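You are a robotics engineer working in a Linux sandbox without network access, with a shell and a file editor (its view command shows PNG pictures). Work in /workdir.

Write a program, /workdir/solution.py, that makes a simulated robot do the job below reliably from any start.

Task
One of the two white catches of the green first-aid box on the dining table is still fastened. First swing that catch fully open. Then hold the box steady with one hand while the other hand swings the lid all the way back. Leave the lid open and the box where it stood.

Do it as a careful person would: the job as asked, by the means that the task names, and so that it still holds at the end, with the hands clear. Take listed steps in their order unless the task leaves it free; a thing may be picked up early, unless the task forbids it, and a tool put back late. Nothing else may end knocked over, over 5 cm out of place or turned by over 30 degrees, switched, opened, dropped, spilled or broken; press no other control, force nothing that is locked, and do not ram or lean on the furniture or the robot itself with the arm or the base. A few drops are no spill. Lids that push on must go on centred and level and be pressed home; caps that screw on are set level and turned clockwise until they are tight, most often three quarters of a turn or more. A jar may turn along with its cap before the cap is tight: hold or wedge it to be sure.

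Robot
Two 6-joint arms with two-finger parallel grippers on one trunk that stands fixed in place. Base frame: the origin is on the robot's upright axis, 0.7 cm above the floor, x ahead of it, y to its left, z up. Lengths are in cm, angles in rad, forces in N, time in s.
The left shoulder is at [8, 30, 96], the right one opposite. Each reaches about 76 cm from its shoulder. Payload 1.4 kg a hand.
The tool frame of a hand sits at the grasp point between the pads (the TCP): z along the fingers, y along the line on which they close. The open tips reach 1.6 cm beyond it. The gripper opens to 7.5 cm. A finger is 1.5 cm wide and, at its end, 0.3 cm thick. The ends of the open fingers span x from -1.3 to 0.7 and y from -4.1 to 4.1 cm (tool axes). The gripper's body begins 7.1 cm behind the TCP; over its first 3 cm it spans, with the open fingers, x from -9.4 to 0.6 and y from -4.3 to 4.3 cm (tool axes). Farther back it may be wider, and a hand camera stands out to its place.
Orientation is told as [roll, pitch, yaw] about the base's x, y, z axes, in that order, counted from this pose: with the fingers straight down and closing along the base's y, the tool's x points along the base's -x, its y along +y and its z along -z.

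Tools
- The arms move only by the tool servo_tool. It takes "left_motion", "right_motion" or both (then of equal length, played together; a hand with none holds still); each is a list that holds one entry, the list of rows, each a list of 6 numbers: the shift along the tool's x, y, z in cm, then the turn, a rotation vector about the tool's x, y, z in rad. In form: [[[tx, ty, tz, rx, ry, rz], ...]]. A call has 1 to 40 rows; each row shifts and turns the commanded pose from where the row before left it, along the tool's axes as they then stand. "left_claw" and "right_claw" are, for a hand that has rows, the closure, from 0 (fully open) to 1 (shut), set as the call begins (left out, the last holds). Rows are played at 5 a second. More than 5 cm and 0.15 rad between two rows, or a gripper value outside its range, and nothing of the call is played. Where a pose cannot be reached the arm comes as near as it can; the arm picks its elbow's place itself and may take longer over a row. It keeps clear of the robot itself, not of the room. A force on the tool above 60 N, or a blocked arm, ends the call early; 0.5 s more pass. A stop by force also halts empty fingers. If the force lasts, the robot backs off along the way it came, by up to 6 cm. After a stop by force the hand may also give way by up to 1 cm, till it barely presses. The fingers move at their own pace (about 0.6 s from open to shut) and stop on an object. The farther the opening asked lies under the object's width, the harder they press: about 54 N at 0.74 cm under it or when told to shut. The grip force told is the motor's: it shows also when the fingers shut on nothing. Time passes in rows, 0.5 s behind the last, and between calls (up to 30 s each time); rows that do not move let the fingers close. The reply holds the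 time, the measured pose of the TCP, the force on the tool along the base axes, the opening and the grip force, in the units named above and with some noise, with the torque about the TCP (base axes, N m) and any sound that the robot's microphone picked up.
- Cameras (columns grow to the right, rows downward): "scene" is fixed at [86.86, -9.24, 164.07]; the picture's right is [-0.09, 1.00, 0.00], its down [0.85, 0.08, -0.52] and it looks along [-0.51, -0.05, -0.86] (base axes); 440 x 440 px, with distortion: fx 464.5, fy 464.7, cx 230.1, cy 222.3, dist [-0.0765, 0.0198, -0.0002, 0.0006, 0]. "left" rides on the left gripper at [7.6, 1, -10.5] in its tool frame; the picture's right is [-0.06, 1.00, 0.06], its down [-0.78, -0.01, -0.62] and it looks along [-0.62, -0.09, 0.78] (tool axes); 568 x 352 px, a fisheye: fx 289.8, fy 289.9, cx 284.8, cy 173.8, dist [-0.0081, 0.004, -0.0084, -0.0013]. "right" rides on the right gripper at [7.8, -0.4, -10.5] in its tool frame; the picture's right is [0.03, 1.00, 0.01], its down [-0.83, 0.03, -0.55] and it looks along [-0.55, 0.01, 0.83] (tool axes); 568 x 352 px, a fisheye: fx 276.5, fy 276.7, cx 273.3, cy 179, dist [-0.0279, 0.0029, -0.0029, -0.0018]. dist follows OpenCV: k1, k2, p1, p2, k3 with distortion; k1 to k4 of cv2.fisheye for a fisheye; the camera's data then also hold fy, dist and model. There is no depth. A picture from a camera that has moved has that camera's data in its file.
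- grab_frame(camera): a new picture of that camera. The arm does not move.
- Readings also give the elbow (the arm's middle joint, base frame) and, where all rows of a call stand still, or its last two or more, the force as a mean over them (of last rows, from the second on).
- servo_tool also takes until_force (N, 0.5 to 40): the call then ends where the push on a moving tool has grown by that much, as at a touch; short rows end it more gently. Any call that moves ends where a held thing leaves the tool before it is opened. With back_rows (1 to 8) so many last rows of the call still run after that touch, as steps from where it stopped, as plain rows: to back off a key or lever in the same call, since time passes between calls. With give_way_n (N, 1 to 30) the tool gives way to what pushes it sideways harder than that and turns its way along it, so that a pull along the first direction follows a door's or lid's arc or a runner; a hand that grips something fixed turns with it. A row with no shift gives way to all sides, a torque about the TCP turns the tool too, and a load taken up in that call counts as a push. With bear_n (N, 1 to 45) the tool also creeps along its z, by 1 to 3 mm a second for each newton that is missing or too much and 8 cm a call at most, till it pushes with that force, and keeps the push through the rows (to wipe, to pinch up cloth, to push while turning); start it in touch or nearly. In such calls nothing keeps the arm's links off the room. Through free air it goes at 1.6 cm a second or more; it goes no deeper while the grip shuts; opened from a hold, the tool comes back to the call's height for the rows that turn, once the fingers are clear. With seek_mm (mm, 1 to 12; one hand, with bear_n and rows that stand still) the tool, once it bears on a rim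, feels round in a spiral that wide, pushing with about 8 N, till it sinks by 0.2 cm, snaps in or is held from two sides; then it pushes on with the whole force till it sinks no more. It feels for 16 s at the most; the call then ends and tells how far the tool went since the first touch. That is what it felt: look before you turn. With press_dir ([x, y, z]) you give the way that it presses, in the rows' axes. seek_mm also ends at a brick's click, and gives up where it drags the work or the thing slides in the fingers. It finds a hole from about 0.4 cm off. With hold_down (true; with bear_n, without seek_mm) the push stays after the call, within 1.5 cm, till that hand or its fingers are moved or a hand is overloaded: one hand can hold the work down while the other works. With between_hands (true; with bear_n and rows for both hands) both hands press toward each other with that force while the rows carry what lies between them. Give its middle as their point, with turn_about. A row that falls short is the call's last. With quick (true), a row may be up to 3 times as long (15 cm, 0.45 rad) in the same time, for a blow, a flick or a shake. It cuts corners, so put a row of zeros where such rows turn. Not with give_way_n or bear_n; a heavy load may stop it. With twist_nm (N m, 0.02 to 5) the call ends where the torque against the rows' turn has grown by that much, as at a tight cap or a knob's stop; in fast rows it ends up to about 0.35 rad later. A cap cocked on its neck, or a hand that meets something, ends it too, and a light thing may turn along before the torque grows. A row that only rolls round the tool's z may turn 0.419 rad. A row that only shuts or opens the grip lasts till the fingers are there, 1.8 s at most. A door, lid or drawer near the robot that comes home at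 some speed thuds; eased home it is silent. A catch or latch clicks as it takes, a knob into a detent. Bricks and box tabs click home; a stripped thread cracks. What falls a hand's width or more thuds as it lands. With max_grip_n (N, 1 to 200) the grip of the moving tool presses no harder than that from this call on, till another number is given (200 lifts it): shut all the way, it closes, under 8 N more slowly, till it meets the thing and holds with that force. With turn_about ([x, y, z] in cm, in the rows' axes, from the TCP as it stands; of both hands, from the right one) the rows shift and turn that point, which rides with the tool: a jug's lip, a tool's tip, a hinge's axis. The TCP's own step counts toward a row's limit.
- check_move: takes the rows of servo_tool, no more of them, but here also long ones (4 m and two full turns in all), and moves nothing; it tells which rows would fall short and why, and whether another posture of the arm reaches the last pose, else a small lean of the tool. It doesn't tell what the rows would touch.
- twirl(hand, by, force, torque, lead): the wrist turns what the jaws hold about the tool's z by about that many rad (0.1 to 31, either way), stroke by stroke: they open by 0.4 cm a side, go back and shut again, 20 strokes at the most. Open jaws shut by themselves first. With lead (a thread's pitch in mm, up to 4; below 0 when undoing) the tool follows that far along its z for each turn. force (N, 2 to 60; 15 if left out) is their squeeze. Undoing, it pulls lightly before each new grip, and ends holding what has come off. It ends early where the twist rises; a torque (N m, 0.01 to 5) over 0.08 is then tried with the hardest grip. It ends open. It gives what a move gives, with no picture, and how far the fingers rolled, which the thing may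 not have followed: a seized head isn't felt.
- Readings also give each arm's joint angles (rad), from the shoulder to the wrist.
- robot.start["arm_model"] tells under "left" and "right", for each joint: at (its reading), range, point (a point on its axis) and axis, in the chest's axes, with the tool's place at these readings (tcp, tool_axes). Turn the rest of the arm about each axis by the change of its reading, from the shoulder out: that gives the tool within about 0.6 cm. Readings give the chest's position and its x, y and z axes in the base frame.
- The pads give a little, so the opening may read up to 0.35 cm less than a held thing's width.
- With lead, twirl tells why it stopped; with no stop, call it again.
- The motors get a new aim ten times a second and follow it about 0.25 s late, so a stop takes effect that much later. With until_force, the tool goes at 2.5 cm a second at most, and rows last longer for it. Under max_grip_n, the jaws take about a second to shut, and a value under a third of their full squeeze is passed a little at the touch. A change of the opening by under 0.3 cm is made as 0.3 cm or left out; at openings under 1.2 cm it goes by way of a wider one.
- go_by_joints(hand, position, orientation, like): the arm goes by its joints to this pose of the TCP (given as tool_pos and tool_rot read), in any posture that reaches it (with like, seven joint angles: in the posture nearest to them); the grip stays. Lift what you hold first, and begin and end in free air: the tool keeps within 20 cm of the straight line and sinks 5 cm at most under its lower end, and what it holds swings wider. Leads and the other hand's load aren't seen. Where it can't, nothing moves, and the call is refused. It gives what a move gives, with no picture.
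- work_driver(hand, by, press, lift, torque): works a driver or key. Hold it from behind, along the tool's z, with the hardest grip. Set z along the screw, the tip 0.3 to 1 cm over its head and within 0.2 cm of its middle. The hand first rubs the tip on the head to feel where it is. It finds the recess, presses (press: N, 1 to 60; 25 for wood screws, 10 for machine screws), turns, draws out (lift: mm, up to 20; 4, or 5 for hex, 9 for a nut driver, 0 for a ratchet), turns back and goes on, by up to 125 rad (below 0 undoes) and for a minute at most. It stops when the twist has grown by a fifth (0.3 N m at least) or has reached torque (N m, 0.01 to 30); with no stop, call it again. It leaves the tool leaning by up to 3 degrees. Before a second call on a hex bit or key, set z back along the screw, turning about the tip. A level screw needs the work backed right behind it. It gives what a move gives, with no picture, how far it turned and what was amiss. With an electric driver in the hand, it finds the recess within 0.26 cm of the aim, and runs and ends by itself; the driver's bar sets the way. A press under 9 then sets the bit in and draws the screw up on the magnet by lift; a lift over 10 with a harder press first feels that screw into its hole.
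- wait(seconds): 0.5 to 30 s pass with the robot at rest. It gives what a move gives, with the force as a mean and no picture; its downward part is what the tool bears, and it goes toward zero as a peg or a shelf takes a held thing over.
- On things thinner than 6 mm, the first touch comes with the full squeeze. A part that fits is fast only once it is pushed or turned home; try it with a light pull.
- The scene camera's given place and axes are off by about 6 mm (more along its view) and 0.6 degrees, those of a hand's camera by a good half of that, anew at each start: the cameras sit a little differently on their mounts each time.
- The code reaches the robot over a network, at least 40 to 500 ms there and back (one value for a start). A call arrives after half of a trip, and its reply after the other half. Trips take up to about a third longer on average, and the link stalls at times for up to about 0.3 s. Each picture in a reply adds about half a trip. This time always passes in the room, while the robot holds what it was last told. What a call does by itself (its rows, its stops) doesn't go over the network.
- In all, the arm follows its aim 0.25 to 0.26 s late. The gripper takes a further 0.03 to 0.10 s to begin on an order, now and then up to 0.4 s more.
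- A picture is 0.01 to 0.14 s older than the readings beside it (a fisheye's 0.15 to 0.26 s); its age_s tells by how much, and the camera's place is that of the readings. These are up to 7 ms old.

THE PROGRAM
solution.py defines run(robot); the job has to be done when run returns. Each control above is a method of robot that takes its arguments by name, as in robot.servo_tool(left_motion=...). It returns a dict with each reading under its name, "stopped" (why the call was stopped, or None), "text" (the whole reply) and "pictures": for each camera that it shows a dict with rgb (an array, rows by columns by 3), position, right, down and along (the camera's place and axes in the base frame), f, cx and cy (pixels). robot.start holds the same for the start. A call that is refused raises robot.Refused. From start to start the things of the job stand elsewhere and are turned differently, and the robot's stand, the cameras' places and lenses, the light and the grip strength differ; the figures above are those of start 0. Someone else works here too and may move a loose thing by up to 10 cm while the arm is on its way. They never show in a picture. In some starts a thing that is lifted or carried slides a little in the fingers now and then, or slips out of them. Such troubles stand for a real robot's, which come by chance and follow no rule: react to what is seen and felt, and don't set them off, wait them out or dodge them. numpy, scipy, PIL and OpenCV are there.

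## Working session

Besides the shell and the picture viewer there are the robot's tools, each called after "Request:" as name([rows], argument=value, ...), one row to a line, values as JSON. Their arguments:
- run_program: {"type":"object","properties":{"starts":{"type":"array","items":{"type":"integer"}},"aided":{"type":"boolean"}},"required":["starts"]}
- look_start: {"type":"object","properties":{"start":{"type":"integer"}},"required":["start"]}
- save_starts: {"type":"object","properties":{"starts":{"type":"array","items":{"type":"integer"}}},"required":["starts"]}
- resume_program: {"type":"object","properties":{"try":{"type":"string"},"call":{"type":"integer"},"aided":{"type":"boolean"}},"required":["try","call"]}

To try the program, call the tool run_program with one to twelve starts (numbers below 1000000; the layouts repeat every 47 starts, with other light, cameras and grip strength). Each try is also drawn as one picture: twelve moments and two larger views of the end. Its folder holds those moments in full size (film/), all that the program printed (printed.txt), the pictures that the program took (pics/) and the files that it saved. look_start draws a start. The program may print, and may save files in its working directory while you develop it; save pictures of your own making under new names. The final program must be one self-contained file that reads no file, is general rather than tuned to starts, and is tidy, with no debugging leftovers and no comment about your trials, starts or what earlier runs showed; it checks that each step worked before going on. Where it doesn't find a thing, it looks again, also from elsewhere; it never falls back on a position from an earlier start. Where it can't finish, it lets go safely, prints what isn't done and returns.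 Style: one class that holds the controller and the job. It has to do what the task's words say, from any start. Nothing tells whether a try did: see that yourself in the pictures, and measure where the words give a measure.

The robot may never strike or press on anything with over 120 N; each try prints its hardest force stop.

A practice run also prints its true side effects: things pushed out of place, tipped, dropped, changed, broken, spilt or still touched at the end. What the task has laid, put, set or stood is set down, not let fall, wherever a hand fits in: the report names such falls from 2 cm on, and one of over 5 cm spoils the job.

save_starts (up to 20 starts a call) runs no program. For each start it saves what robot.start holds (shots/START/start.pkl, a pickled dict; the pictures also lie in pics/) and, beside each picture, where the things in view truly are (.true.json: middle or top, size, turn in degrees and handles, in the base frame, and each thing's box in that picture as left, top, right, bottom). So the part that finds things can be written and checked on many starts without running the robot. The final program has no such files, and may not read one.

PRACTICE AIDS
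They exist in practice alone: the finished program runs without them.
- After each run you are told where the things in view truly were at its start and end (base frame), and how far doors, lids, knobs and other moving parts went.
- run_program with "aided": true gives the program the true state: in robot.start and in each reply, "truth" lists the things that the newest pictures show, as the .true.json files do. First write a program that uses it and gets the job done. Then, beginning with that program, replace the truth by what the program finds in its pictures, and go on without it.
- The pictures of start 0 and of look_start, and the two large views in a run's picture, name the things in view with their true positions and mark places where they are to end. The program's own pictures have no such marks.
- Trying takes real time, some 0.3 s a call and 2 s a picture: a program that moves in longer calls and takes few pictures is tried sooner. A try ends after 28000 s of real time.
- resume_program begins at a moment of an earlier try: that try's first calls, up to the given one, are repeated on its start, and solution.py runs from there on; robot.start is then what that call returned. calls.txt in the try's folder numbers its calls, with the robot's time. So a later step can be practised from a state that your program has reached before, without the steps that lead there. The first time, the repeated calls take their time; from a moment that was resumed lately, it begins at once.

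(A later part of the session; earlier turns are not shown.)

```bash
cd /workdir && cat src/b_vision.py; cat dev/hooks.py; cat build.sh
```

```text
# ---------------------------------------------------------------- cameras

def camera_pose(picture):
    U, _, V = np.linalg.svd(np.c_[picture["right"], picture["down"], picture["along"]])
    return pose(U @ V, picture["position"])


def project(picture, points):
    """The pixels of points that are given in the camera's frame."""
    k = picture["dist"]
    radius = norm(points[..., :2], axis=-1) + 1e-9
    angle = np.arctan2(radius, points[..., 2])
    if picture.get("model") == "fisheye":
        spread = angle * np.polyval([*k[3::-1], 1], np.minimum(angle, 1.25) ** 2)
    else:
        slope = np.tan(np.minimum(angle, 1.2))
        spread = slope * np.polyval([k[1], k[0], 1], np.minimum(slope, 1) ** 2)
    return [picture["cx"], picture["cy"]] + (spread / radius)[..., None] * points[..., :2] * [picture["f"], picture["fy"]]


def sample(image, pixels):
    return cv2.remap(image, pixels.astype(np.float32), None, cv2.INTER_LINEAR, borderMode=cv2.BORDER_REPLICATE)


def colour_maps(picture):
    """The smoothed picture, how green it is and how white."""
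    rgb = cv2.GaussianBlur(picture["rgb"].astype(np.float32), (0, 0), 0.7)
    r, g, b = cv2.split(rgb)
    green = np.minimum(g - r, 2.5 * (g - b)) / (g + r + 20)
    return rgb, np.clip((green - 0.03) / 0.14, 0, 1), rgb.min(2) / 120


def finger_sections(opening, depths):
    """The corners of both fingers at these z of the tool frame: [finger, depth, corner, xyz]."""
    back, thickness = (np.interp(depths, FINGER[:, 0], FINGER[:, i]) for i in (1, 2))
    corners = [vectors(x, opening / 2 + y, depths) for x in (FINGER_FRONT, back) for y in (0, thickness)]
    return np.stack(corners, 1) * np.array([[1, 1, 1], [1, -1, 1]])[:, None, None]


def camera_mount(picture, mount):
    """A hand camera's pose in the tool frame, corrected by where it sees the wide-open fingers."""
    image = np.log(cv2.GaussianBlur(picture["rgb"].astype(np.float32), (0, 0), 0.9) + 20)
    image = 3 * image - 2 * image.mean(2, keepdims=True)
    dx, dy = cv2.Sobel(image, -1, 1, 0) / 8, cv2.Sobel(image, -1, 0, 1) / 8
    edges = [vectors(FINGER_FRONT, s * np.linspace(3.78, 3.92, 4), 1.58) for s in (-1, 1)]
    for finger in finger_sections(FULL_OPENING, np.linspace(1.3, -3.5, 25)):
        edges += [finger[:, 1], finger[:15, 2]]
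    points, along = np.vstack(edges), np.vstack([np.gradient(edge, axis=0) for edge in edges])

    def pixels(points):
        return project(picture, apply(inv(mount), points))

    tangent = unit(pixels(points + 0.1 * along) - pixels(points))
    shift = np.zeros(3)
    for step in (0.1, 0.02):
        shifts = shift + step * vectors(*grid(*[np.arange(-10, 11)] * 3))
        at = pixels(points - shifts[:, None])
        contrast = norm(sample(dx, at) * tangent[:, 1:] - sample(dy, at) * tangent[:, :1], axis=2)
        shift = shifts[(contrast / (contrast + 0.1)).mean(1).argmax()]
    return shifted(mount, shift)


# ---------------------------------------------------------------- seeing the box

# Its blocks: the angle of the state that moves it (3: none), colour, edge radius, low and high corner.
BLOCKS = [(3, GREEN, 1.2, (-12.48, -8.46, 0.28), (12.48, 8.46, 7)),
          (LID, GREEN, 0.5, (-12.48, -8.47, 7), (12.48, 8.47, 8.37)),
          (LID, GREEN, 0.15, (-2, -10, 7.4), (2, -8.4, 7.97)),
          (LID, WHITE, 0, (-3.52, -1.13, 8.37), (3.52, 1.13, 8.39)),
          (LID, WHITE, 0, (-1.13, -3.52, 8.37), (1.13, 3.52, 8.39)),
          *[(i, WHITE, 0.03, (u - 1.4, -9.13, 4.62), (u + 1.4, -8.71, 8.61)) for i, u in enumerate(CATCH_U)],
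          *[(i, WHITE, 0.06, (u - 1.41, -10.01, 8.51), (u + 1.41, -8.02, 9.01)) for i, u in enumerate(CATCH_U)]]
BLOCK_JOINT, BLOCK_COLOUR, BLOCK_RADIUS, BLOCK_LOW, BLOCK_HIGH = map(np.array, zip(*BLOCKS))
# How far a camera may be off against the box, along and about u, v, z: the scene's, a hand's after a long way
# and after a short one.
SCENE_DOUBT, HAND_DOUBT, NEAR_DOUBT = (2, 2, 2, 0.01, 0.01, 0.1), (2, 2, 2, 0.1, 0.1, 0.1), (1, 1, 0.4, 0.012, 0.012, 0.03)


def edge_marks():
    """Marks along the blocks' edges: block, point on the rounding's axis, its radius, direction, outward side."""
    marks = []
    for block, (_, _, radius, low, high) in enumerate(BLOCKS):
        middle, half = np.add(high, low) / 2, np.subtract(high, low) / 2
        for axis, a, b in itertools.product(range(3), (-1, 1), (-1, 1)):
            along, side = np.roll([1.0, 0, 0], axis), np.roll([0, a, b], axis)
            rounding = 0 if block == 0 and axis < 2 else radius
            count = round(2 * (half[axis] - radius) / (0.6 if block < 2 else 0.3))
            for i in range(count):
                point = middle + side * (half - rounding) + along * (half - radius) * ((2 * i + 1) / count - 1)
                marks.append((block, point, rounding, along, side))
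    return map(np.array, zip(*marks))


MARK_BLOCK, MARK_POINT, MARK_RADIUS, MARK_ALONG, MARK_SIDE = edge_marks()


def block_frames(state):
    return np.array([*catch_frame(state[:LID]), lid_frame(state[LID]), np.eye(4)])[BLOCK_JOINT]


def grazing_points(state, eye, marks):
    """Where sight lines from the eye graze the edges at these marks, their normals, and if they are outline."""
    T = block_frames(state)[MARK_BLOCK[marks]]
    R = T[:, :3, :3]
    normal = unit(np.cross(MARK_ALONG[marks], MARK_POINT[marks] - np.einsum("nji,nj->ni", R, eye - T[:, :3, 3])))
    normal *= np.sign((normal * MARK_SIDE[marks]).sum(1, keepdims=True))
    point = np.einsum("nij,nj->ni", R, MARK_POINT[marks] + MARK_RADIUS[marks, None] * normal) + T[:, :3, 3]
    return point, np.einsum("nij,nj->ni", R, normal), (normal * MARK_SIDE[marks]).min(1) > -1e-9


def sight_hits(state, eye, points):
    """At what share of the way from the eye to each point each block is met: [block, point]."""
    into = inv(block_frames(state))
    origin = apply(into, eye)[:, None]
    ray = apply(into, points) - origin + 1e-12
    inset = np.where(BLOCK_RADIUS < 1, 0.2 * BLOCK_RADIUS, 0)[:, None, None]
    a, b = (BLOCK_LOW[:, None] + inset - origin) / ray, (BLOCK_HIGH[:, None] - inset - origin) / ray
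    enter, leave = np.minimum(a, b).max(2), np.maximum(a, b).min(2)
    return np.where((enter < leave) & (enter > 0), enter, np.inf)


def visible_outline(view, C, state):
    """The marks at which camera C (box frame) should see a change of colour, with their pixels and normals."""
    eye = C[:3, 3]
    point, normal, shown = grazing_points(state, eye, slice(None))
    behind = []
    for offset in (-0.1, 0.08, 0.3):
        hits = sight_hits(state, eye, point + offset * normal)
        hits[MARK_BLOCK, np.arange(len(point))] = np.inf
        shown &= hits.min(0) > 0.995 if offset > 0 else hits[2:].min(0) > 0.98
        behind.append(np.where(np.isfinite(hits.min(0)), BLOCK_COLOUR[hits.argmin(0)], 0))
    colour = BLOCK_COLOUR[MARK_BLOCK]
    pixel, beside = project(view, apply(inv(C), [point, point + 0.01 * normal]))
    shown &= (behind[1] == behind[2]) & (behind[1] != colour) & (sample(view["hidden"], pixel[None])[0] == 0)
    green_side = (colour == GREEN).astype(int) - (behind[1] == GREEN)
    return np.flatnonzero(shown), pixel[shown], unit(beside - pixel)[shown], green_side[shown, None]


def find_edges(view, C, state, reach):
    """For each visible mark, the matching edge within reach pixels: marks, pixels, normals, weights, misses."""
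    marks, pixel, normal, green_side = visible_outline(view, C, state)
    if not len(marks):
        return marks, pixel, normal, np.zeros(0), np.zeros(0)
    steps = np.arange(-reach - 4, reach + 4.01, 0.5)
    line = pixel[:, None] + steps[:, None] * normal[:, None]
    rgb, green, white, hidden = (sample(image, line) for image in (*view["maps"], view["hidden"]))
    inside = np.where(green_side == 0, white, green_side * green)
    drop = np.zeros_like(inside)
    drop[:, 8:-8] = (inside[:, 5:-11] - inside[:, 11:-5]) * (hidden[:, 8:-8] == 0)
    rows, best = np.arange(len(marks)), 8 + (drop * np.exp(-0.5 * (steps / reach) ** 2))[:, 8:-8].argmax(1)
    window = rgb[rows[:, None], best[:, None] + np.arange(-6, 7)]
    change = window[:, -2:].mean(1) - window[:, :2].mean(1)
    slope = np.maximum(0, (np.diff(window, axis=1) * change[:, None]).sum(2)) ** 2 + 1e-9
    miss = steps[best] + slope @ (np.arange(12) - 5.5) / 2 / slope.sum(1)
    return marks, pixel + miss[:, None] * normal, normal, np.clip(2.5 * drop[rows, best] - 0.5, 0, 1), miss


def agreement(view, C, state):
    """The visible marks, and which of them lie on an edge of the picture."""
    marks, _, _, weight, miss = find_edges(view, C, state, 3)
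    return marks, (weight > 0.2) & (np.abs(miss) < 1.5)


def match(view, C, state):
    """The share of the expected outline that the picture shows; low where little of it is in view."""
    agrees = agreement(view, C, state)[1]
    return agrees.sum() / (len(agrees) + 10)


def fit(view, C, state, free=(), reach=12):
    """Fit the camera's pose in the box frame, and the free angles of the state, to the picture's edges."""
    free = list(free)
    pivot = apply(C, [0, 0, max(10, (RIM * Z_AXIS - C[:3, 3]) @ C[:3, 2])])
    prior = np.r_[view["doubt"], [0.5] * len(free)] ** -2.0

    def changed(x):
        angles = np.array(state, float)
        angles[free] += x[6:]
        return place(turn(x[3:6]), pivot + x[:3], pivot) @ C, angles

    x = np.zeros(len(prior))
    for width in [r for r in (45, 45, 30, 30, 20, 20, 12, 8, 5, 5, 3, 3) if r <= reach]:
        marks, edge, normal, weight, _ = find_edges(view, *changed(x), width)

        def misses(x):
            camera, angles = changed(x)
            points = grazing_points(angles, camera[:3, 3], marks)[0]
            return ((project(view, apply(inv(camera), points)) - edge) * normal).sum(1)

        miss = misses(x)
        J = np.array([(misses(x + 1e-4 * e) - miss) / 1e-4 for e in np.eye(len(x))]).T
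        step = np.zeros_like(x)
        for _ in range(5):
            w = weight / (1 + (4 * (miss + J @ step) / width) ** 2) / (0.8 * width) ** 2
            step = -np.linalg.solve(J.T @ (J * w[:, None]) + np.diag(prior), J.T @ (w * miss) + prior * x)
        x = x + step
    return changed(x)


def find_hand_camera(view, G, mount, state):
    """The pose of the camera of a hand that is read to be at G; its wrist may sag or be twisted against that."""
    C, angles = fit(view, G @ mount, state, reach=20)
    best = match(view, C, angles) + 0.1, C, angles
    for twist in sorted(vectors(*grid(*[[0, -0.11, 0.11]] * 3)), key=norm):
        if best[0] > 0.8:
            break
        C, angles = fit(dict(view, doubt=HAND_DOUBT), G @ place(turn(twist), WRIST, WRIST) @ mount, state, reach=45)
        best = max(best, (match(view, C, angles), C, angles), key=lambda found: found[0])
    return best[1:]


def scan_catch(view, C, state, catch):
    """Try a catch at angles over its whole range: these, and the picture's evidence for each."""
    angles, evidence = np.linspace(0, CATCH_OPEN, 16), []
    for angle in angles:
        marks, _, _, weight, miss = find_edges(view, C, np.where(np.arange(3) == catch, angle, state), 5)
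        support = np.minimum(2 * weight, 1) * np.exp(-0.5 * (miss / view["slack"]) ** 2) - 0.4
        evidence.append(support[BLOCK_JOINT[MARK_BLOCK[marks]] == catch].sum())
    return angles, np.array(evidence)


def lid_candidates(view):
    """Box poses at which a view from above shows a green oblong with a white cross, at table height."""
    cell, table = 0.5, 75.0
    xs, ys = np.arange(10, 100, cell), np.arange(-60, 60, cell)
    plane = vectors(xs[:, None], ys, table + LID_TOP)
    pixels = project(view, apply(inv(camera_pose(view)), plane))
    green = (sample(view["maps"][1], pixels) - 0.4) * (sample(view["hidden"], pixels) == 0)
    x, y = np.mgrid[-44:45, -44:45] * cell
    yaws, scores = np.arange(0, 180, 5) * DEG, []
    for yaw in yaws:
        u, v = np.abs(x * np.cos(yaw) + y * np.sin(yaw)), np.abs(y * np.cos(yaw) - x * np.sin(yaw))
        beyond = np.maximum(u - HALF_LENGTH, v - HALF_DEPTH)
        cross = (np.minimum(u, v) < 1.1) & (np.maximum(u, v) < 3.5)
        scores.append(cv2.filter2D(green, -1, 1.6 * (beyond < 0) - 0.6 * (beyond < 4) - 6 * cross))
    best, yaw = np.max(scores, 0), yaws[np.argmax(scores, 0)]
    for _ in range(3):
        i, j = np.unravel_index(best.argmax(), best.shape)
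        best[max(i - 8, 0):i + 9, max(j - 8, 0):j + 9] = -np.inf
        yield [pose(turn(Z_AXIS, yaw[i, j] + half), [xs[i], ys[j], table]) for half in (0, np.pi)]


def find_shut_box(view):
    """The best match in a view from above for the box with its lid down: match, pose, state."""
    camera, best = camera_pose(view), (0, None, None)
    for both_ways in lid_candidates(view):
        for box in both_ways:
            state = np.zeros(3)
            C = fit(view, inv(box) @ camera, state)[0]
            for catch in range(LID):
                evidence = scan_catch(view, C, state, catch)[1]
                state[catch] = 0 if evidence[0] > max(evidence[-1], 0) else CATCH_OPEN
            C = fit(view, C, state, reach=5)[0]
            best = max(best, (match(view, C, state), upright(camera @ inv(C)), state), key=lambda found: found[0])
        if best[0] > 0.65:
            break
    return best


def follow_box(view, box, state, reach=12):
    """The best match for a box that stands near a known pose, with its lid at any angle: match, pose, state."""
    camera, best = camera_pose(view), (-1,)
    for lid in (state[LID], *np.linspace(0, LID_OPEN, 11)):
        C, angles = fit(view, inv(box) @ camera, [*state[:LID], lid], [LID], reach)
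        best = max(best, (match(view, C, angles), upright(camera @ inv(C)), angles), key=lambda found: found[0])
        if best[0] > 0.8:
            break
    quality, seen, angles = best
    sight = seen[:3, 3] - camera[:3, 3]
    return quality, shifted(seen, sight * (box[2, 3] - seen[2, 3]) / sight[2]), angles


def upright(box):
    return place(turn(Z_AXIS, np.arctan2(box[1, 0], box[0, 0])), apply(box, RIM * Z_AXIS), RIM * Z_AXIS)


def hidden_pixels(picture, own_hand, arms):
    """The pixels that tell nothing of the box: the border, the camera's own hand, the arms (camera frame)."""
    hidden = np.zeros(picture["rgb"].shape[:2], np.uint8)

    def cover(points):
        cv2.fillConvexPoly(hidden, cv2.convexHull(project(picture, points).astype(np.int32)), 1)

    if own_hand:
        mount, opening = own_hand
        for finger in finger_sections(opening, np.array([1.6, -2, -5.7, -7.2])):
            for i in range(3):
                cover(apply(inv(mount), finger[i:i + 2].reshape(-1, 3)))
        cover(apply(inv(mount), vectors(*grid([-9.4, 0.8], np.linspace(-6, 6, 7), [-6, -10]))))
        unlit = cv2.morphologyEx((picture["rgb"].max(2) < 8).astype(np.uint8), cv2.MORPH_OPEN, np.ones((9, 9)))
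        hidden = cv2.dilate(hidden | unlit, np.ones((17, 17)))
    for centres, radii in arms:
        for centre, radius in zip(centres, radii):
            if centre[2] > radius + 1:
                cover(centre + (radius + 1) * unit(vectors(*grid(*[[-1, -0.4, 0.4, 1]] * 3))))
    return np.pad(hidden[3:-3, 3:-3], 3, constant_values=1)




# ======== dev hooks
import pickle,traceback
np.set_printoptions(precision=2,suppress=True,linewidth=220)
_LOG=[];_MOV=[];_SEEN=set();_CTX=[];_OUT=open('log.txt','w')
def _p(*a): print(*a,file=_OUT,flush=True)
CREEP=False
class _Proxy:
    def __init__(s,r):
        s.r=r;s.start=r.start;s.Refused=r.Refused;s.T={};s.n=0;s.B0=None;s.note(r.start);s.job=None;s.maxd=0
    def note(s,r):
        for t in r.get('truth') or []: s.T[t['name']]=t
        if s.B0 is None and 'first-aid box lid' in s.T: s.B0=s.B();s.y0=s.T['first-aid box']['yaw']
    def B(s):
        b=s.T['first-aid box'];a=-unit(s.T['first-aid box lid']['axis']);return pose(turn(Z_AXIS,np.arctan2(a[1],a[0])),b['centre'][:2]+[b['foot_top_z'][0]])
    def st(s):
        if s.B0 is None: return ''
        b=s.T['first-aid box'];d=apply(inv(s.B0),b['centre'])-[0,0,3.5];s.maxd=max(s.maxd,norm(d))
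        return 'ang %s box %s %d %d'%([s.T.get('first-aid box '+k,{}).get('now') for k in('left catch','right catch','lid')],d.round(1),(b['yaw']-s.y0+90)%180-90,b['tilt'])
    def servo_tool(s,**k):
        r=s.r.servo_tool(**k);s.n+=1;s.note(r);return r
    def grab_frame(s,**k):
        r=s.r.grab_frame(**k);s.n+=1;s.note(r);return r
    def __getattr__(s,k):
        s.n+=1;return getattr(s.r,k)
class _Dev(FirstAidOpener):
    def play(s,paths,*a,**k):
        try: return super().play(paths,*a,**k)
        finally:
            r=s.reading;ex=[l for l in r.get('text','').split('\n') if not l.startswith(('left_','right_','chest','clock','stops so far')) and 'joints allow' not in l]
            for h in paths:
                dq=inverse_kinematics(h,s.aim[h])[0]-inverse_kinematics(h,s.measured(h))[0]
                _p('  %3d %5.1f'%(s.robot.n,r['clock']),h[0],s.dbg(h),'dq',(1e3*dq).astype(int),'F',np.round(r[h+'_wrist_force']).astype(int),'w',r[h+'_grip_width'],'%dN'%r[h+'_gripper_force'],s.robot.st(),*ex)
                _MOV.append(dict(n=s.robot.n,h=h,q=inverse_kinematics(h,s.measured(h))[0],dq=dq,jq=r[h+'_joint angles'],holds=s.holds(h),ctx=list(_CTX)))
            e=' '.join(ex).strip()
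            if e and e!='heard: click' and e[:25] not in _SEEN: _SEEN.add(e[:25]);print(s.robot.n,e[:130])
    def dbg(s,h):
        if s.box is None: return ''
        g=s.tab_grips.get(h)
        if not g: return apply(s.where(h),TIP)
        a=s.hand_angle(h);return 'a %.1f off %s'%(a/DEG,(apply(lid_frame(-a)@s.where(h),g.pad)-tab_spot(g,a))[:2])
    def view(s,c):
        s.lastview=v=super().view(c);_LOG.append(dict(cam=c,view={k:x for k,x in v.items() if k!='maps'},T=dict(s.robot.T),read={k:x for k,x in s.reading.items() if k!='pictures'},box=s.box,state0=s.state.copy(),n=s.robot.n))
        if c in HANDS and s.box is not None: _LOG[-1].update(guess=s.where(c)@s.mount[c],mount=s.mount[c])
        return v
    def locate(s,h,*a,**k):
        t0=apply(s.where(h),TIP);super().locate(h,*a,**k);v=s.lastview;C=s.where(h)@s.mount[h];_LOG[-1].update(C=C,state=s.state.copy())
        _p('      LOC',len(_LOG)-1,h[0],'%.2f'%match(v,C,s.state),len(agreement(v,C,s.state)[0]),s.dbg(h),'jump',apply(s.where(h),TIP)-t0,'err',s.error[h][0].round(1),(rotvec(s.error[h][1])/DEG).round(1),(s.state/DEG).round(1))
    def track_box(s):
        ok=super().track_box();v=s.lastview;D=inv(s.origin)@s.box
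        _p('      TRK',len(_LOG)-1,ok,'%.2f'%_Q[0],D[:2,3],'%.1f'%(rotvec(D[:3,:3])[2]/DEG),'lid %.1f'%(s.state[LID]/DEG))
        if not ok: print('trk-',end=' ')
        for h,g in s.tab_grips.items():
            if not CREEP: break
            try:
                v=s.view(h);C,st=fit(v,s.where(h)@s.mount[h],s.state,[LID],30);_LOG[-1].update(C=C,state=st)
                G=C@inv(s.mount[h]);N=tab_pose(g,st[LID]);L=inv(lid_frame(st[LID]))
                _p('      CREEP',len(_LOG)-1,'%.2f'%match(v,C,st),'pad-spot',apply(L@G,g.pad)-g.spot,'turn',(rotvec((L@G@inv(L@N))[:3,:3])/DEG).round(),'lid %.1f'%(st[LID]/DEG))
            except Exception as e: _p('CREEP',repr(e))
        return ok
_C={};_Q=[0];_fb=follow_box
def follow_box(*a):
    r=_fb(*a);_Q[0]=r[0];return r
def _wrap(n):
    f=getattr(FirstAidOpener,n)
    def g(s,*a,**k):
        _C[n]=_C.get(n,0)+1
        if n not in('press','settle','travel'): _p(n,*[x for x in a if isinstance(x,(str,int,float))])
        _CTX.append(n)
        try: r=f(s,*a,**k)
        except Exception as e: _p('!!',n,e);raise
        finally: _CTX.pop()
        if n=='survey': D=inv(s.origin)@s.box;_p('   SURVEY',D[:2,3],'%.1f'%(rotvec(D[:3,:3])[2]/DEG),(s.state/DEG).round(1),s.robot.st())
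        if 0 and n in('pry_catch','take_tab','pinch_wall'): print(n,s.robot.n,s.robot.st(),'w',s.reading['left_grip_width'],s.reading['right_grip_width'])
        return r
    setattr(_Dev,n,g)
for _n in 'pry_catch take_tab brace_box pinch_wall carry_lid open_lid survey draw_nearer lower_catch withdraw let_go put_back press_wall press settle travel turn_box'.split():
    if hasattr(FirstAidOpener,_n): _wrap(_n)
_pp,_pl=plan_press,plan_lid
def plan_press(*a,**k):
    r=_pp(*a,**k)
    if r: _p('PLAN pry',r[0],'z',r[1][:3,2],'y',r[1][:3,1],'x',r[1][:3,0])
    return r
def plan_lid(*a,**k):
    r=_pl(*a,**k)
    if r: _p('PLAN lid',r[0],'slide %.1f'%r[1].slide,'spot',r[1].spot,'z',r[1].R[:,2],'x',r[1].R[:,0],'spin',r[1].spin/DEG,'tip',apply(tab_pose(r[1],0),TIP),'hold',apply(r[3].rim,TIP),'z',r[3].rim[:3,2],'crack %.0f'%(r[3].crack/DEG))
    return r
def run(robot):
    r=_Proxy(robot)
    try: _Dev(r).do_job()
    except Exception as e: _p(traceback.format_exc());print('EXC',repr(e))
    print('END',r.st(),'maxd %.1f'%r.maxd,{k:v for k,v in _C.items() if k in('pry_catch','lower_catch','take_tab','draw_nearer') and (v>1 or k[0]=='d')})
    pickle.dump(_LOG,open('log.pkl','wb'));pickle.dump(_MOV,open('mov.pkl','wb'))
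#!/bin/sh
cd /workdir; cat src/[a-d]_*.py > solution.py
[ "$1" = dev ] && cat dev/hooks.py >> solution.py
python3 -m py_compile solution.py && wc -l solution.py
```

```bash
cd /workdir && cat dev/L dev/K dev/PR dev/ed.py dev/common.py dev/p1.py dev/p2.py; ls runs | tail -20; ls dev
```

```text
#!/bin/bash
# usage: L run from to   (call numbers)
awk -v a=${2:-0} -v b=${3:-999} '/^Traceback/{exit} {if ($1 ~ /^[0-9]+$/) n=$1; if ((n>=a && n<=b) || $1=="PLAN") print}' /workdir/runs/$1/log.txt | sed -E 's/ +/ /g; s/\[ /[/g; s/ \]/]/g; s/ang \[90.0, 90.0, /lid[/; s/, 90.0, -?0.0\]/]/; s/; the commanded pose.*//; s/\[90. 90. 0.\]//; s/\[0. 90. 0.\]//; s/box \[-?0. -?0. -?0.\] 0 0//'
#!/bin/bash
# usage: K run pattern
grep -E "$2" /workdir/runs/$1/log.txt | sed -E 's/ +/ /g; s/\[ /[/g; s/ \]/]/g; s/ang \[90.0, 90.0, /lid[/; s/; the commanded pose.*//' | cut -c1-${3:-170}
#!/bin/bash
# the press before each pry and the pry itself
for r in "$@"; do grep -E "PLAN pry|^ +[0-9]+ +[0-9.]+ [lr] " /workdir/runs/$r/log.txt | sed -E 's/ +/ /g; s/\[ /[/g; s/ \]/]/g; s/, 90.0, -?0.0\]/]/' | awk '/PLAN/{print;next} /w [012]\.[0-9]* [0-9]*N/ && !/w 0.0 / && p ~ /w 0.0 / && p ~ /ang \[0/ {print p; print} {p=$0}' | cut -c1-130; done
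def sub(path,a,b):
    s=open(path).read();assert s.count(a)==1,(path,a,s.count(a));open(path,'w').write(s.replace(a,b))
def between(path,a,b,new):
    s=open(path).read();i=s.index(a);j=s.index(b,i) if b else len(s);open(path,'w').write(s[:i]+new+s[j:])
A,V,P,J,H=['/workdir/'+f for f in ('src/a_geom.py','src/b_vision.py','src/c_plan.py','src/d_job.py','dev/hooks.py')]
import json,pickle,glob,sys,time,os
for _f in sorted(glob.glob('/workdir/src/[a-d]_*.py')): exec(compile(open(_f).read(),_f,'exec'))
np.set_printoptions(precision=2,suppress=True,linewidth=220)
def trueB(T):
    b=T['first-aid box'];a=-unit(T['first-aid box lid']['axis'])
    if 'first-aid box right catch' in T and 'first-aid box left catch' in T: a=unit(np.array(T['first-aid box right catch']['pivot'])-T['first-aid box left catch']['pivot'])+a
    return pose(turn(Z_AXIS,np.arctan2(a[1],a[0])),b['centre'][:2]+[b['foot_top_z'][0]])
def shotB(n):
    L=[]
    for f in glob.glob(f'/workdir/shots/{n}/pics/*.true.json'): L+=json.load(open(f))['things']
    return trueB({t['name']:t for t in L})
exec(open('/workdir/dev/common.py').read())
from multiprocessing import Pool
def one(n):
    B=shotB(n);t=time.time();r=plan_lid(B)
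    o='%d %s %d '%(n,B[:2,3].round().astype(int),np.degrees(np.arctan2(B[1,0],B[0,0])))
    if not r: return o+'NONE'
    sw,g,ho,h=r
    hb=rate(ho,B,h.rim)[2];G=np.array([cdist(rate(sw,B,tab_pose(g,a))[2],hb)-ARM_RADII-ARM_RADII[:,None] for a in np.linspace(0,LID_OPEN,21)])
    o+='%s %s z%s spin%s %.1f hold%s crack %.0f %.1f gap %.1f %s'%(sw[0],'END' if not g.slide else 'HOOK%d'%round(-np.arcsin(g.R[2,2])/DEG),g.R[:,2].round(1)+0,(g.spin/DEG).round().astype(int),g.cost,apply(h.rim,TIP)[:2].round().astype(int),h.crack/DEG,h.cost,G.min(),np.array(np.unravel_index(G.argmin(),G.shape)))
    if h.opening==0: o+=' PIN z%s x%s'%(h.rim[:3,2].round(1),h.rim[:3,0].round(1))
    return ' '.join(o.split()).replace('[ ','[').replace(' ]',']')
with Pool(2) as P:
    for l in P.imap(one,list(map(int,sys.argv[1:])) or range(40)): print(l)
exec(open('/workdir/dev/common.py').read())
for n in map(int,sys.argv[1:]) if sys.argv[1:] else range(40):
    B=shotB(n);r=plan_press(B,-8,CAP_BACK)
    if not r: print(n,'NONE');continue
    h,G=r;q,span=inverse_kinematics(h,B@G)
    out=[]
    for d in ([0,0,-1],[0,-.2,-1]):
        out.append(MOST_STRAIN/np.abs(joint_torques(h,q,B[:3,:3]@d)/JOINT_STIFFNESS).max())
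    print(n,h[0],'z',G[:3,2],'y',G[:3,1],'span %.1f'%span,'maxP',np.round(out))
027_start6
028_start6
029_start16
029_start19
029_start26
029_start28
029_start29
029_start6
030_start18
030_start19
030_start28
030_start6
030_start9
031_start10
031_start12
031_start17
031_start18
031_start24
031_start26
031_start6
K
L
PR
a1.py
a2.py
a3.py
a4.py
a5.py
a6.py
base.py
base2.py
common.py
e1.py
e10.py
e11.py
e2.py
e3.py
e4.py
e5.py
e6.py
e7.py
e8.py
e9.py
ed.py
f1.py
hooks.py
kin.py
meet.pkl
mkprobe.py
mkprobe2.py
mont.py
p1.py
p10.py
p2.py
p3.py
p4.py
p5.py
p6.py
p7.py
p8.py
p9.py
probes.pkl
probes2.pkl
show.py
t1.py
t2.py
t3.py
t4.py
t5.py
t6.py
t7.py
t8.py
t9.py
v1.py
vis.py
x1.py
x2.py
x2a.py
x3.py
```

```bash
cd /workdir && python3 dev/p2.py; python3 dev/p1.py
```

```text
0 r z [ 0.26 -0.27 -0.93] y [ 0.    0.96 -0.28] span 39.9 maxP [75. 71.]
1 l z [-0.64 -0.19 -0.74] y [ 0.   -0.97  0.24] span 47.0 maxP [38. 29.]
2 l z [-0.64 -0.21 -0.74] y [ 0.   -0.96  0.28] span 47.5 maxP [33. 28.]
3 r z [-0.59 -0.16 -0.79] y [-0.1  -0.96  0.28] span 46.2 maxP [37. 30.]
4 l z [-0.5  -0.24 -0.83] y [ 0.   -0.96  0.28] span 45.7 maxP [49. 45.]
5 r z [-0.64 -0.21 -0.74] y [ 0.   -0.96  0.28] span 46.7 maxP [25. 36.]
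6 l z [ 0.26 -0.27 -0.93] y [ 0.    0.96 -0.28] span 42.9 maxP [61. 60.]
7 l z [-0.57 -0.23 -0.79] y [ 0.   -0.96  0.28] span 46.7 maxP [28. 29.]
8 r z [ 0.61 -0.3  -0.73] y [ 0.1   0.95 -0.31] span 47.1 maxP [24. 34.]
9 r z [ 0.26 -0.27 -0.93] y [ 0.    0.96 -0.28] span 45.3 maxP [52. 53.]
10 r z [ 0.26 -0.3  -0.92] y [ 0.    0.95 -0.31] span 44.8 maxP [47. 53.]
11 l z [ 0.34 -0.26 -0.9 ] y [ 0.    0.96 -0.28] span 45.5 maxP [52. 52.]
12 r z [ 0.5  -0.24 -0.83] y [ 0.    0.96 -0.28] span 46.6 maxP [29. 37.]
13 l z [-0.72 -0.1  -0.69] y [-0.1  -0.96  0.24] span 48.3 maxP [27. 23.]
14 r z [ 0.17 -0.27 -0.95] y [ 0.    0.96 -0.28] span 44.5 maxP [60. 60.]
15 l z [-0.45 -0.2  -0.87] y [-0.1  -0.96  0.28] span 46.0 maxP [49. 44.]
16 l z [-0.57 -0.23 -0.79] y [ 0.   -0.96  0.28] span 45.9 maxP [25. 31.]
17 r z [-0.72 -0.1  -0.69] y [-0.1  -0.96  0.24] span 48.3 maxP [29. 24.]
18 r z [-0.71 -0.26 -0.66] y [ 0.   -0.93  0.37] span 50.5 maxP [19. 22.]
19 l z [-0.57 -0.23 -0.79] y [ 0.   -0.96  0.28] span 45.9 maxP [27. 28.]
20 r z [ 0.42 -0.28 -0.86] y [ 0.    0.95 -0.31] span 45.9 maxP [31. 46.]
21 l z [ 0.09 -0.34 -0.94] y [ 0.   -0.94  0.34] span 46.5 maxP [33. 49.]
22 l z [-0.59 -0.16 -0.79] y [-0.1  -0.96  0.28] span 46.7 maxP [35. 29.]
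23 r z [ 0.34 -0.26 -0.9 ] y [ 0.    0.96 -0.28] span 45.9 maxP [51. 51.]
24 l z [ 0.44 -0.17 -0.88] y [-0.1   0.96 -0.24] span 41.5 maxP [62. 66.]
25 r z [ 0.42 -0.25 -0.87] y [ 0.    0.96 -0.28] span 45.6 maxP [36. 45.]
26 r z [-0.57 -0.41 -0.71] y [ 0.19 -0.91  0.37] span 48.5 maxP [23. 33.]
27 l z [ 0.64 -0.21 -0.74] y [ 0.    0.96 -0.28] span 47.1 maxP [33. 28.]
28 r z [ 0.34 -0.29 -0.89] y [ 0.    0.95 -0.31] span 45.6 maxP [45. 51.]
29 r z [ 0.26 -0.27 -0.93] y [ 0.    0.96 -0.28] span 43.5 maxP [58. 58.]
30 l z [ 0.5  -0.24 -0.83] y [ 0.    0.96 -0.28] span 45.5 maxP [52. 42.]
31 l z [ 0.09 -0.27 -0.96] y [ 0.    0.96 -0.28] span 43.3 maxP [57. 63.]
32 l z [-0.54 -0.31 -0.78] y [ 0.1  -0.95  0.31] span 46.1 maxP [27. 43.]
33 r z [ 0.5  -0.27 -0.82] y [ 0.    0.95 -0.31] span 45.9 maxP [29. 45.]
34 l z [ 0.09 -0.31 -0.95] y [ 0.    0.95 -0.31] span 44.9 maxP [40. 53.]
35 r z [-0.64 -0.21 -0.74] y [ 0.   -0.96  0.28] span 46.1 maxP [23. 24.]
36 l z [-0.73 -0.02 -0.69] y [-0.2  -0.95  0.24] span 47.3 maxP [35. 32.]
37 l z [-0.09 -0.31 -0.95] y [ 0.   -0.95  0.31] span 45.0 maxP [40. 53.]
38 r z [-0.61 -0.33 -0.72] y [ 0.1  -0.93  0.34] span 48.3 maxP [22. 28.]
39 l z [ 0.   -0.28 -0.96] y [ 0.    0.96 -0.28] span 43.5 maxP [51. 59.]
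0 [50 -13] -20 r HOOK38 z[-0.1 0.8 -0.6] spin[120 0 0] 0.2 hold[-12 -6] crack 14 1.3 gap 8.2 [0 14 9]
1 [51 0] -177 l HOOK38 z[0. 0.8 -0.6] spin[117 -23 28] 0.5 hold[12 -4] crack 16 1.3 gap 7.3 [0 14 4]
2 [50 -1] 172 l HOOK38 z[-0.3 0.7 -0.6] spin[120 0 0] 0.5 hold[12 -2] crack 15 1.6 gap 7.5 [0 14 4]
3 [46 2] -111 l HOOK38 z[0.1 0.8 -0.6] spin[100 0 0] 0.0 hold[12 -6] crack 13 1.0 gap 8.6 [0 14 14]
4 [49 11] -168 l HOOK38 z[0. 0.8 -0.6] spin[120 0 0] 0.2 hold[12 -4] crack 16 1.5 gap 7.3 [0 14 4]
5 [47 -2] 158 r END z[-0.1 -0.5 -0.8] spin[40 0 0] 2.3 hold[12 -6] crack 12 0.9 gap 7.7 [0 7 0]
6 [55 10] -34 r HOOK30 z[0. 0.9 -0.5] spin[120 0 0] 1.3 hold[-12 -6] crack 13 1.0 gap 7.9 [1 9 14]
7 [48 2] 148 r END z[-0.1 -0.6 -0.8] spin[40 0 0] 5.3 hold[12 -6] crack 12 0.9 gap 7.6 [0 7 0]
8 [55 5] 84 l END z[-0.1 -0.6 -0.8] spin[48 0 0] 8.0 hold[-12 -2] crack 15 1.4 gap 11.1 [0 2 6]
9 [57 -12] 45 r HOOK30 z[0.9 0. -0.5] spin[100 0 0] 1.2 hold[-10 11] crack 100 18.4 gap 5.2 [20 14 17] PIN z[0.4 -0.5 -0.8] x[0.8 0.6 0.]
10 [51 -2] 63 r HOOK38 z[0.8 0. -0.6] spin[100 0 0] 1.0 hold[12 0] crack 34 6.6 gap 16.4 [0 5 1]
11 [54 -2] -27 r HOOK38 z[-0.3 0.7 -0.6] spin[117 23 -28] 0.4 hold[-12 -6] crack 12 0.9 gap 8.8 [0 14 9]
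12 [59 1] 52 r HOOK30 z[0.9 0. -0.5] spin[100 0 0] 3.3 hold[-10 10] crack 100 18.8 gap 7.4 [20 14 17] PIN z[0.5 -0.6 -0.6] x[0.8 0.6 0.]
13 [55 -2] -178 l HOOK38 z[-0.1 0.8 -0.6] spin[117 -23 28] 0.7 hold[12 -2] crack 15 1.4 gap 7.4 [0 14 4]
14 [47 2] 34 l END z[0. -0.6 -0.8] spin[50 0 0] 2.9 hold[-12 -6] crack 12 0.9 gap 9.0 [0 2 5]
15 [47 10] 167 l HOOK38 z[-0.7 0.3 -0.6] spin[80 0 0] 0.5 hold[12 2] crack 39 5.5 gap 4.7 [0 14 4]
16 [48 7] 118 l HOOK38 z[-0.8 0.1 -0.6] spin[100 0 0] 0.3 hold[-12 -2] crack 27 5.4 gap 15.4 [0 0 6]
17 [57 -2] -113 l HOOK38 z[0.3 0.7 -0.6] spin[120 0 0] 0.6 hold[12 -6] crack 13 1.0 gap 9.7 [0 6 5]
18 [58 -5] 168 l HOOK30 z[-0.6 0.7 -0.5] spin[120 0 0] 1.1 hold[12 2] crack 24 2.3 gap 7.0 [1 4 4]
19 [51 11] 151 l HOOK38 z[-0.8 0.1 -0.6] spin[100 0 0] 0.5 hold[12 0] crack 32 8.1 gap 7.3 [0 14 0] PIN z[-0.5 -0.6 -0.5] x[-0.7 0.7 -0.]
20 [53 2] 70 l END z[-0.1 -0.6 -0.8] spin[48 0 0] 8.5 hold[-12 -6] crack 12 0.9 gap 10.2 [0 2 5]
21 [55 10] 42 l END z[0.1 -0.6 -0.8] spin[44 0 0] 4.7 hold[-12 -6] crack 12 0.9 gap 7.6 [0 2 5]
22 [53 8] -179 l HOOK38 z[-0.3 0.7 -0.6] spin[120 0 0] 0.5 hold[12 -2] crack 15 1.4 gap 7.5 [0 14 4]
23 [54 3] 41 r HOOK38 z[0.8 0.1 -0.6] spin[100 0 0] 0.4 hold[-12 0] crack 32 7.9 gap 7.3 [0 14 5] PIN z[0.5 -0.6 -0.5] x[0.7 0.7 -0.]
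24 [51 10] -84 l HOOK38 z[0.3 0.7 -0.6] spin[100 0 0] 0.0 hold[12 -6] crack 13 1.0 gap 9.7 [0 6 5]
25 [53 7] 53 l END z[0. -0.6 -0.8] spin[50 0 0] 5.5 hold[-12 -6] crack 12 0.9 gap 8.9 [0 2 5]
26 [54 -5] 130 r END z[0. -0.6 -0.8] spin[50 0 0] 7.0 hold[12 -6] crack 12 0.9 gap 8.9 [0 7 0]
27 [60 -12] -59 r HOOK38 z[0. 0.8 -0.6] spin[120 0 0] 0.2 hold[-12 -6] crack 13 1.0 gap 7.5 [0 4 2]
28 [57 -4] 43 r HOOK38 z[0.8 0. -0.6] spin[100 0 0] 0.5 hold[-12 2] crack 42 10.2 gap 5.5 [0 14 5] PIN z[0.5 -0.6 -0.5] x[0.7 0.7 -0.]
29 [54 -7] 26 r HOOK38 z[0.8 0. -0.6] spin[100 0 0] 0.4 hold[-12 2] crack 28 3.4 gap 5.2 [0 17 15]
30 [56 -5] -57 r HOOK38 z[0. 0.8 -0.6] spin[120 0 0] 0.2 hold[-12 -6] crack 13 1.0 gap 7.5 [0 4 2]
31 [44 0] -28 r HOOK38 z[0.1 0.8 -0.6] spin[100 0 0] 0.0 hold[-12 0] crack 27 3.0 gap 8.6 [0 14 14]
32 [52 14] 88 l END z[0. -0.6 -0.8] spin[60 0 0] 3.1 hold[-12 -2] crack 15 1.4 gap 9.9 [0 2 6]
33 [51 5] 84 l END z[0. -0.6 -0.8] spin[70 0 0] 5.4 hold[-12 -6] crack 14 1.0 gap 8.9 [0 2 5]
34 [48 10] 56 l END z[0. -0.5 -0.8] spin[60 0 0] 2.2 hold[-12 -6] crack 12 0.9 gap 9.0 [0 2 5]
35 [52 -7] -157 l HOOK38 z[-0.3 0.7 -0.6] spin[120 0 0] 0.3 hold[12 -4] crack 17 1.2 gap 7.0 [2 4 14]
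36 [56 3] -143 l HOOK38 z[0.3 0.7 -0.6] spin[117 -23 28] 0.5 hold[12 -6] crack 12 0.9 gap 8.7 [12 14 15]
37 [46 5] 46 l END z[0. -0.5 -0.8] spin[50 0 0] 2.0 hold[-12 -6] crack 12 0.9 gap 9.0 [0 2 5]
38 [55 -11] 148 r END z[-0.1 -0.6 -0.8] spin[44 0 0] 4.7 hold[12 -6] crack 12 0.9 gap 7.6 [0 7 0]
39 [44 6] 22 l END z[0.1 -0.4 -0.9] spin[36 0 0] 1.4 hold[-12 -6] crack 12 1.1 gap 7.7 [0 2 5]
```

```bash
cd /workdir && dev/PR 031_start17 031_start18 031_start6 031_start24 031_start10 031_start26 031_start12
```

```text
PLAN pry right z [-0.73 -0.02 -0.69] y [-0.2 -0.95 0.24] x [0.66 -0.31 -0.69]
 24 32.3 r [-8.02 -8.15 8.03] dq [7 114 61 220 61 -11] F [4 1 15] w 0.0 34N ang [0.0] box [0. 0. 0.] 0 0
 25 33.7 r [-8. -7.12 8.29] dq [13 113 72 223 36 0] F [4 1 14] w 2.15 0N ang [0.0] box [0. 0. 0.] 0 0
 49 64.5 r [-7.78 -8.62 7.5] dq [22 147 102 299 51 0] F [5 0 20] w 0.0 40N ang [0.1] box [0. 0. 0.] 0 0
 50 65.9 r [-7.65 -7.66 7.74] dq [32 148 107 304 36 7] F [4 -2 20] w 2.12 0N ang [0.0] box [0. 0. 0.] 0 0
PLAN pry right z [-0.73 -0.02 -0.69] y [-0.2 -0.95 0.24] x [0.66 -0.31 -0.69]
PLAN pry right z [-0.73 -0.02 -0.69] y [-0.2 -0.95 0.24] x [0.66 -0.31 -0.69]
 95 147.6 r [-7.85 -8.17 7.92] dq [5 106 75 205 67 -8] F [5 2 15] w 0.0 34N ang [0.0] box [0. 0. 0.] 0 0
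 96 149.0 r [-7.79 -7.16 8.23] dq [14 110 74 221 47 -6] F [3 1 15] w 2.15 0N ang [0.0] box [0. 0. 0.] 0 0
 126 186.6 r [-7.73 -8.79 7.58] dq [21 150 100 307 56 -5] F [2 -2 19] w 0.0 37N ang [0.0] box [0. 0. 0.] 0 0
 127 188.0 r [-7.95 -10.52 7.83] dq [5 154 108 273 90 -8] F [0 0 20] w 2.15 0N ang [90.0] box [0. 0. 0.] 0 0 heard: click
PLAN pry right z [-0.71 -0.26 -0.66] y [0. -0.93 0.37] x [0.71 -0.26 -0.66]
 46 55.7 r [-8.32 -7.59 8.01] dq [6 117 82 230 -24 -21] F [-5 -3 15] w 0.0 44N ang [0.0] box [0. -0. 0.] 0 0
 47 57.1 r [-8.6 -7.48 8.48] dq [7 121 85 232 -36 -16] F [-2 -3 14] w 2.14 0N ang [0.0] box [-0.1 -0.2 0.] 1 0
 84 103.5 r [-7.61 -7.41 7.75] dq [26 182 101 321 -65 -23] F [4 -2 22] w 0.0 39N ang [0.1] box [-0.1 -0.2 0.] 1 0
 85 104.9 r [-7.84 -7.49 8.22] dq [27 183 111 323 -64 -13] F [0 -4 23] w 2.14 0N ang [0.0] box [-0.2 -0.5 0.] 1 0
PLAN pry right z [-0.42 -0.28 -0.86] y [0. -0.95 0.31] x [0.91 -0.13 -0.4]
PLAN pry right z [-0.71 -0.26 -0.66] y [0. -0.93 0.37] x [0.71 -0.26 -0.66]
 135 194.3 r [-8.23 -7.35 8.12] dq [8 124 60 242 -22 -18] F [2 1 15] w 0.0 45N ang [0.0] box [0.2 -0.6 0.] 1 0
 136 195.7 r [-8.36 -7.28 8.64] dq [8 120 87 220 -29 -19] F [-3 -2 14] w 2.14 0N ang [0.0] box [0.1 -0.8 0.] 2 0
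 179 251.8 r [-8.22 -7.37 7.57] dq [25 178 88 330 -62 -19] F [-4 -6 20] w 0.0 44N ang [0.1] box [0.1 -0.8 0.] 2 0
 180 253.2 r [-7.87 -8.35 8.1] dq [14 173 112 325 -52 -20] F [-4 -3 21] w 2.14 0N ang [0.0] box [-0.2 -1.2 0.] 3 0
PLAN pry right z [-0.42 -0.28 -0.86] y [0. -0.95 0.31] x [0.91 -0.13 -0.4]
PLAN pry right z [-0.71 -0.26 -0.66] y [0. -0.93 0.37] x [0.71 -0.26 -0.66]
 244 355.9 r [-8.35 -7.36 8.1] dq [7 124 67 247 -19 -19] F [3 0 13] w 0.0 45N ang [0.0] box [0.2 -1.2 0.] 3 0
 245 357.3 r [-8.66 -7.19 8.53] dq [8 130 63 255 -31 -17] F [2 2 15] w 2.14 0N ang [0.0] box [0.2 -1.4 0.] 4 0
 292 413.9 r [-8. -7.32 7.72] dq [26 169 111 316 -59 -20] F [3 -2 21] w 0.0 39N ang [0.0] box [0.1 -1.5 0.] 4 0
 293 415.3 r [-7.39 -8.6 8.19] dq [11 170 118 321 -38 -20] F [0 -2 21] w 2.14 0N ang [0.0] box [-0. -1.8 0.] 6 0
PLAN pry right z [-0.5 -0.24 -0.83] y [0. -0.96 0.28] x [0.87 -0.14 -0.48]
PLAN pry right z [-0.71 -0.24 -0.66] y [0. -0.94 0.34] x [0.71 -0.24 -0.66]
 347 508.8 r [-8.19 -7.25 8.] dq [8 139 27 268 -14 -17] F [4 2 14] w 0.0 41N ang [0.0] box [1.1 -1.5 0.] 5 0
 348 510.2 r [-8.45 -7.1 8.46] dq [10 139 44 257 -20 -11] F [0 0 14] w 2.14 0N ang [0.0] box [1. -1.7 0.] 6 0
 387 557.5 r [-7.94 -7.17 7.5] dq [26 174 100 327 -60 -15] F [-2 -3 21] w 0.0 38N ang [0.0] box [1. -1.7 0.] 6 0
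 388 558.9 r [-7.25 -8.49 7.96] dq [12 177 105 329 -35 -11] F [-2 -2 21] w 2.14 0N ang [0.0] box [0.8 -2.1 0.] 7 0
PLAN pry right z [-0.5 -0.21 -0.84] y [0. -0.97 0.24] x [0.87 -0.12 -0.49]
PLAN pry left z [-0.73 -0.04 -0.68] y [-0.2 -0.94 0.28] x [0.65 -0.34 -0.68]
 448 657.1 l [-7.44 -7.74 8.03] dq [-13 119 75 223 -48 11] F [0 -1 15] w 0.0 45N ang [0.0] box [1.8 -1.8 0.] 7 0
 449 658.5 l [-7.71 -8.61 8.4] dq [-2 123 78 216 -59 12] F [1 -1 16] w 2.18 0N ang [0.0] box [1.7 -2. 0.] 8 0
 479 694.3 l [-7.07 -7.68 7.25] dq [-26 146 102 296 -19 6] F [1 -4 18] w 0.0 39N ang [0.1] box [1.8 -2.1 0.] 8 0
 480 695.7 l [-5.2 -11.48 3.61] dq [4 124 65 215 -57 18] F [2 0 16] w 2.14 0N ang [90.0] box [2.2 -1.7 0.] 9 0 heard: click
PLAN pry left z [0.26 -0.27 -0.93] y [0. 0.96 -0.28] x [-0.97 -0.07 -0.25]
 18 26.4 l [-7.65 -7.45 8.5] dq [4 78 44 0 58 -15] F [-2 1 14] w 0.0 33N ang [0.0] box [0. 0. 0.] 0 0
 19 27.9 l [-7.66 -8.27 8.84] dq [-3 81 46 -7 82 -24] F [-2 0 15] w 2.13 0N ang [39.2] box [0. 0. 0.] 0 0
PLAN pry left z [0.36 -0.19 -0.91] y [-0.1 0.96 -0.24] x [-0.93 -0.18 -0.33]
 16 27.8 l [-7.56 -7.6 8.34] dq [0 69 41 -9 56 -10] F [1 -1 15] w 0.0 43N ang [0.0] box [0. 0. 0.] 0 0
 17 29.4 l [-7.55 -8.62 8.61] dq [0 69 44 -51 75 -9] F [1 0 15] w 2.16 0N ang [90.0] box [0. 0. 0.] 0 0 heard: click
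PLAN pry right z [0.34 -0.26 -0.9] y [0. 0.96 -0.28] x [-0.94 -0.09 -0.33]
 22 37.4 r [-7.57 -7.48 8.36] dq [-5 94 48 106 -19 13] F [1 2 15] w 0.0 44N ang [0.0] box [-0. 0. 0.] 0 0
 23 39.1 r [-7.58 -8.37 8.68] dq [0 89 62 116 -38 20] F [3 0 15] w 2.14 0N ang [36.7] box [-0. 0. 0.] 0 0
PLAN pry right z [-0.57 -0.41 -0.71] y [0.19 -0.91 0.37] x [0.8 -0.08 -0.6]
 31 49.3 r [-7.88 -7.57 7.88] dq [0 108 72 201 -49 -26] F [2 1 15] w 0.0 42N ang [0.0] box [-0. -0. 0.] 0 0
 32 51.2 r [-7.78 -8.08 8.33] dq [0 110 75 217 -44 -31] F [-2 -1 14] w 2.14 0N ang [90.0] box [-0. 0.1 0.] -1 0 heard: click
PLAN pry right z [0.5 -0.24 -0.83] y [0. 0.96 -0.28] x [-0.87 -0.14 -0.48]
 29 39.9 r [-8.07 -7.53 8.25] dq [-5 102 63 144 -7 14] F [-4 -2 14] w 0.0 44N ang [0.0] box [0. 0. 0.] 0 0
 30 41.5 r [-7.95 -8.3 8.6] dq [0 102 66 162 -22 17] F [-2 -2 14] w 2.17 0N ang [37.8] box [0. 0. 0.] 0 0
PLAN pry left z [-0.52 -0.49 -0.7] y [0.28 -0.87 0.41] x [0.81 -0.01 -0.59]
PLAN pry left z [-0.52 -0.49 -0.7] y [0.28 -0.87 0.41] x [0.81 -0.01 -0.59]
PLAN pry left z [-0.52 -0.49 -0.7] y [0.28 -0.87 0.41] x [0.81 -0.01 -0.59]
PLAN pry left z [-0.52 -0.49 -0.7] y [0.28 -0.87 0.41] x [0.81 -0.01 -0.59]
PLAN pry left z [-0.52 -0.49 -0.7] y [0.28 -0.87 0.41] x [0.81 -0.01 -0.59]
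PLAN pry left z [-0.52 -0.49 -0.7] y [0.28 -0.87 0.41] x [0.81 -0.01 -0.59]
PLAN pry left z [-0.52 -0.49 -0.7] y [0.28 -0.87 0.41] x [0.81 -0.01 -0.59]
```

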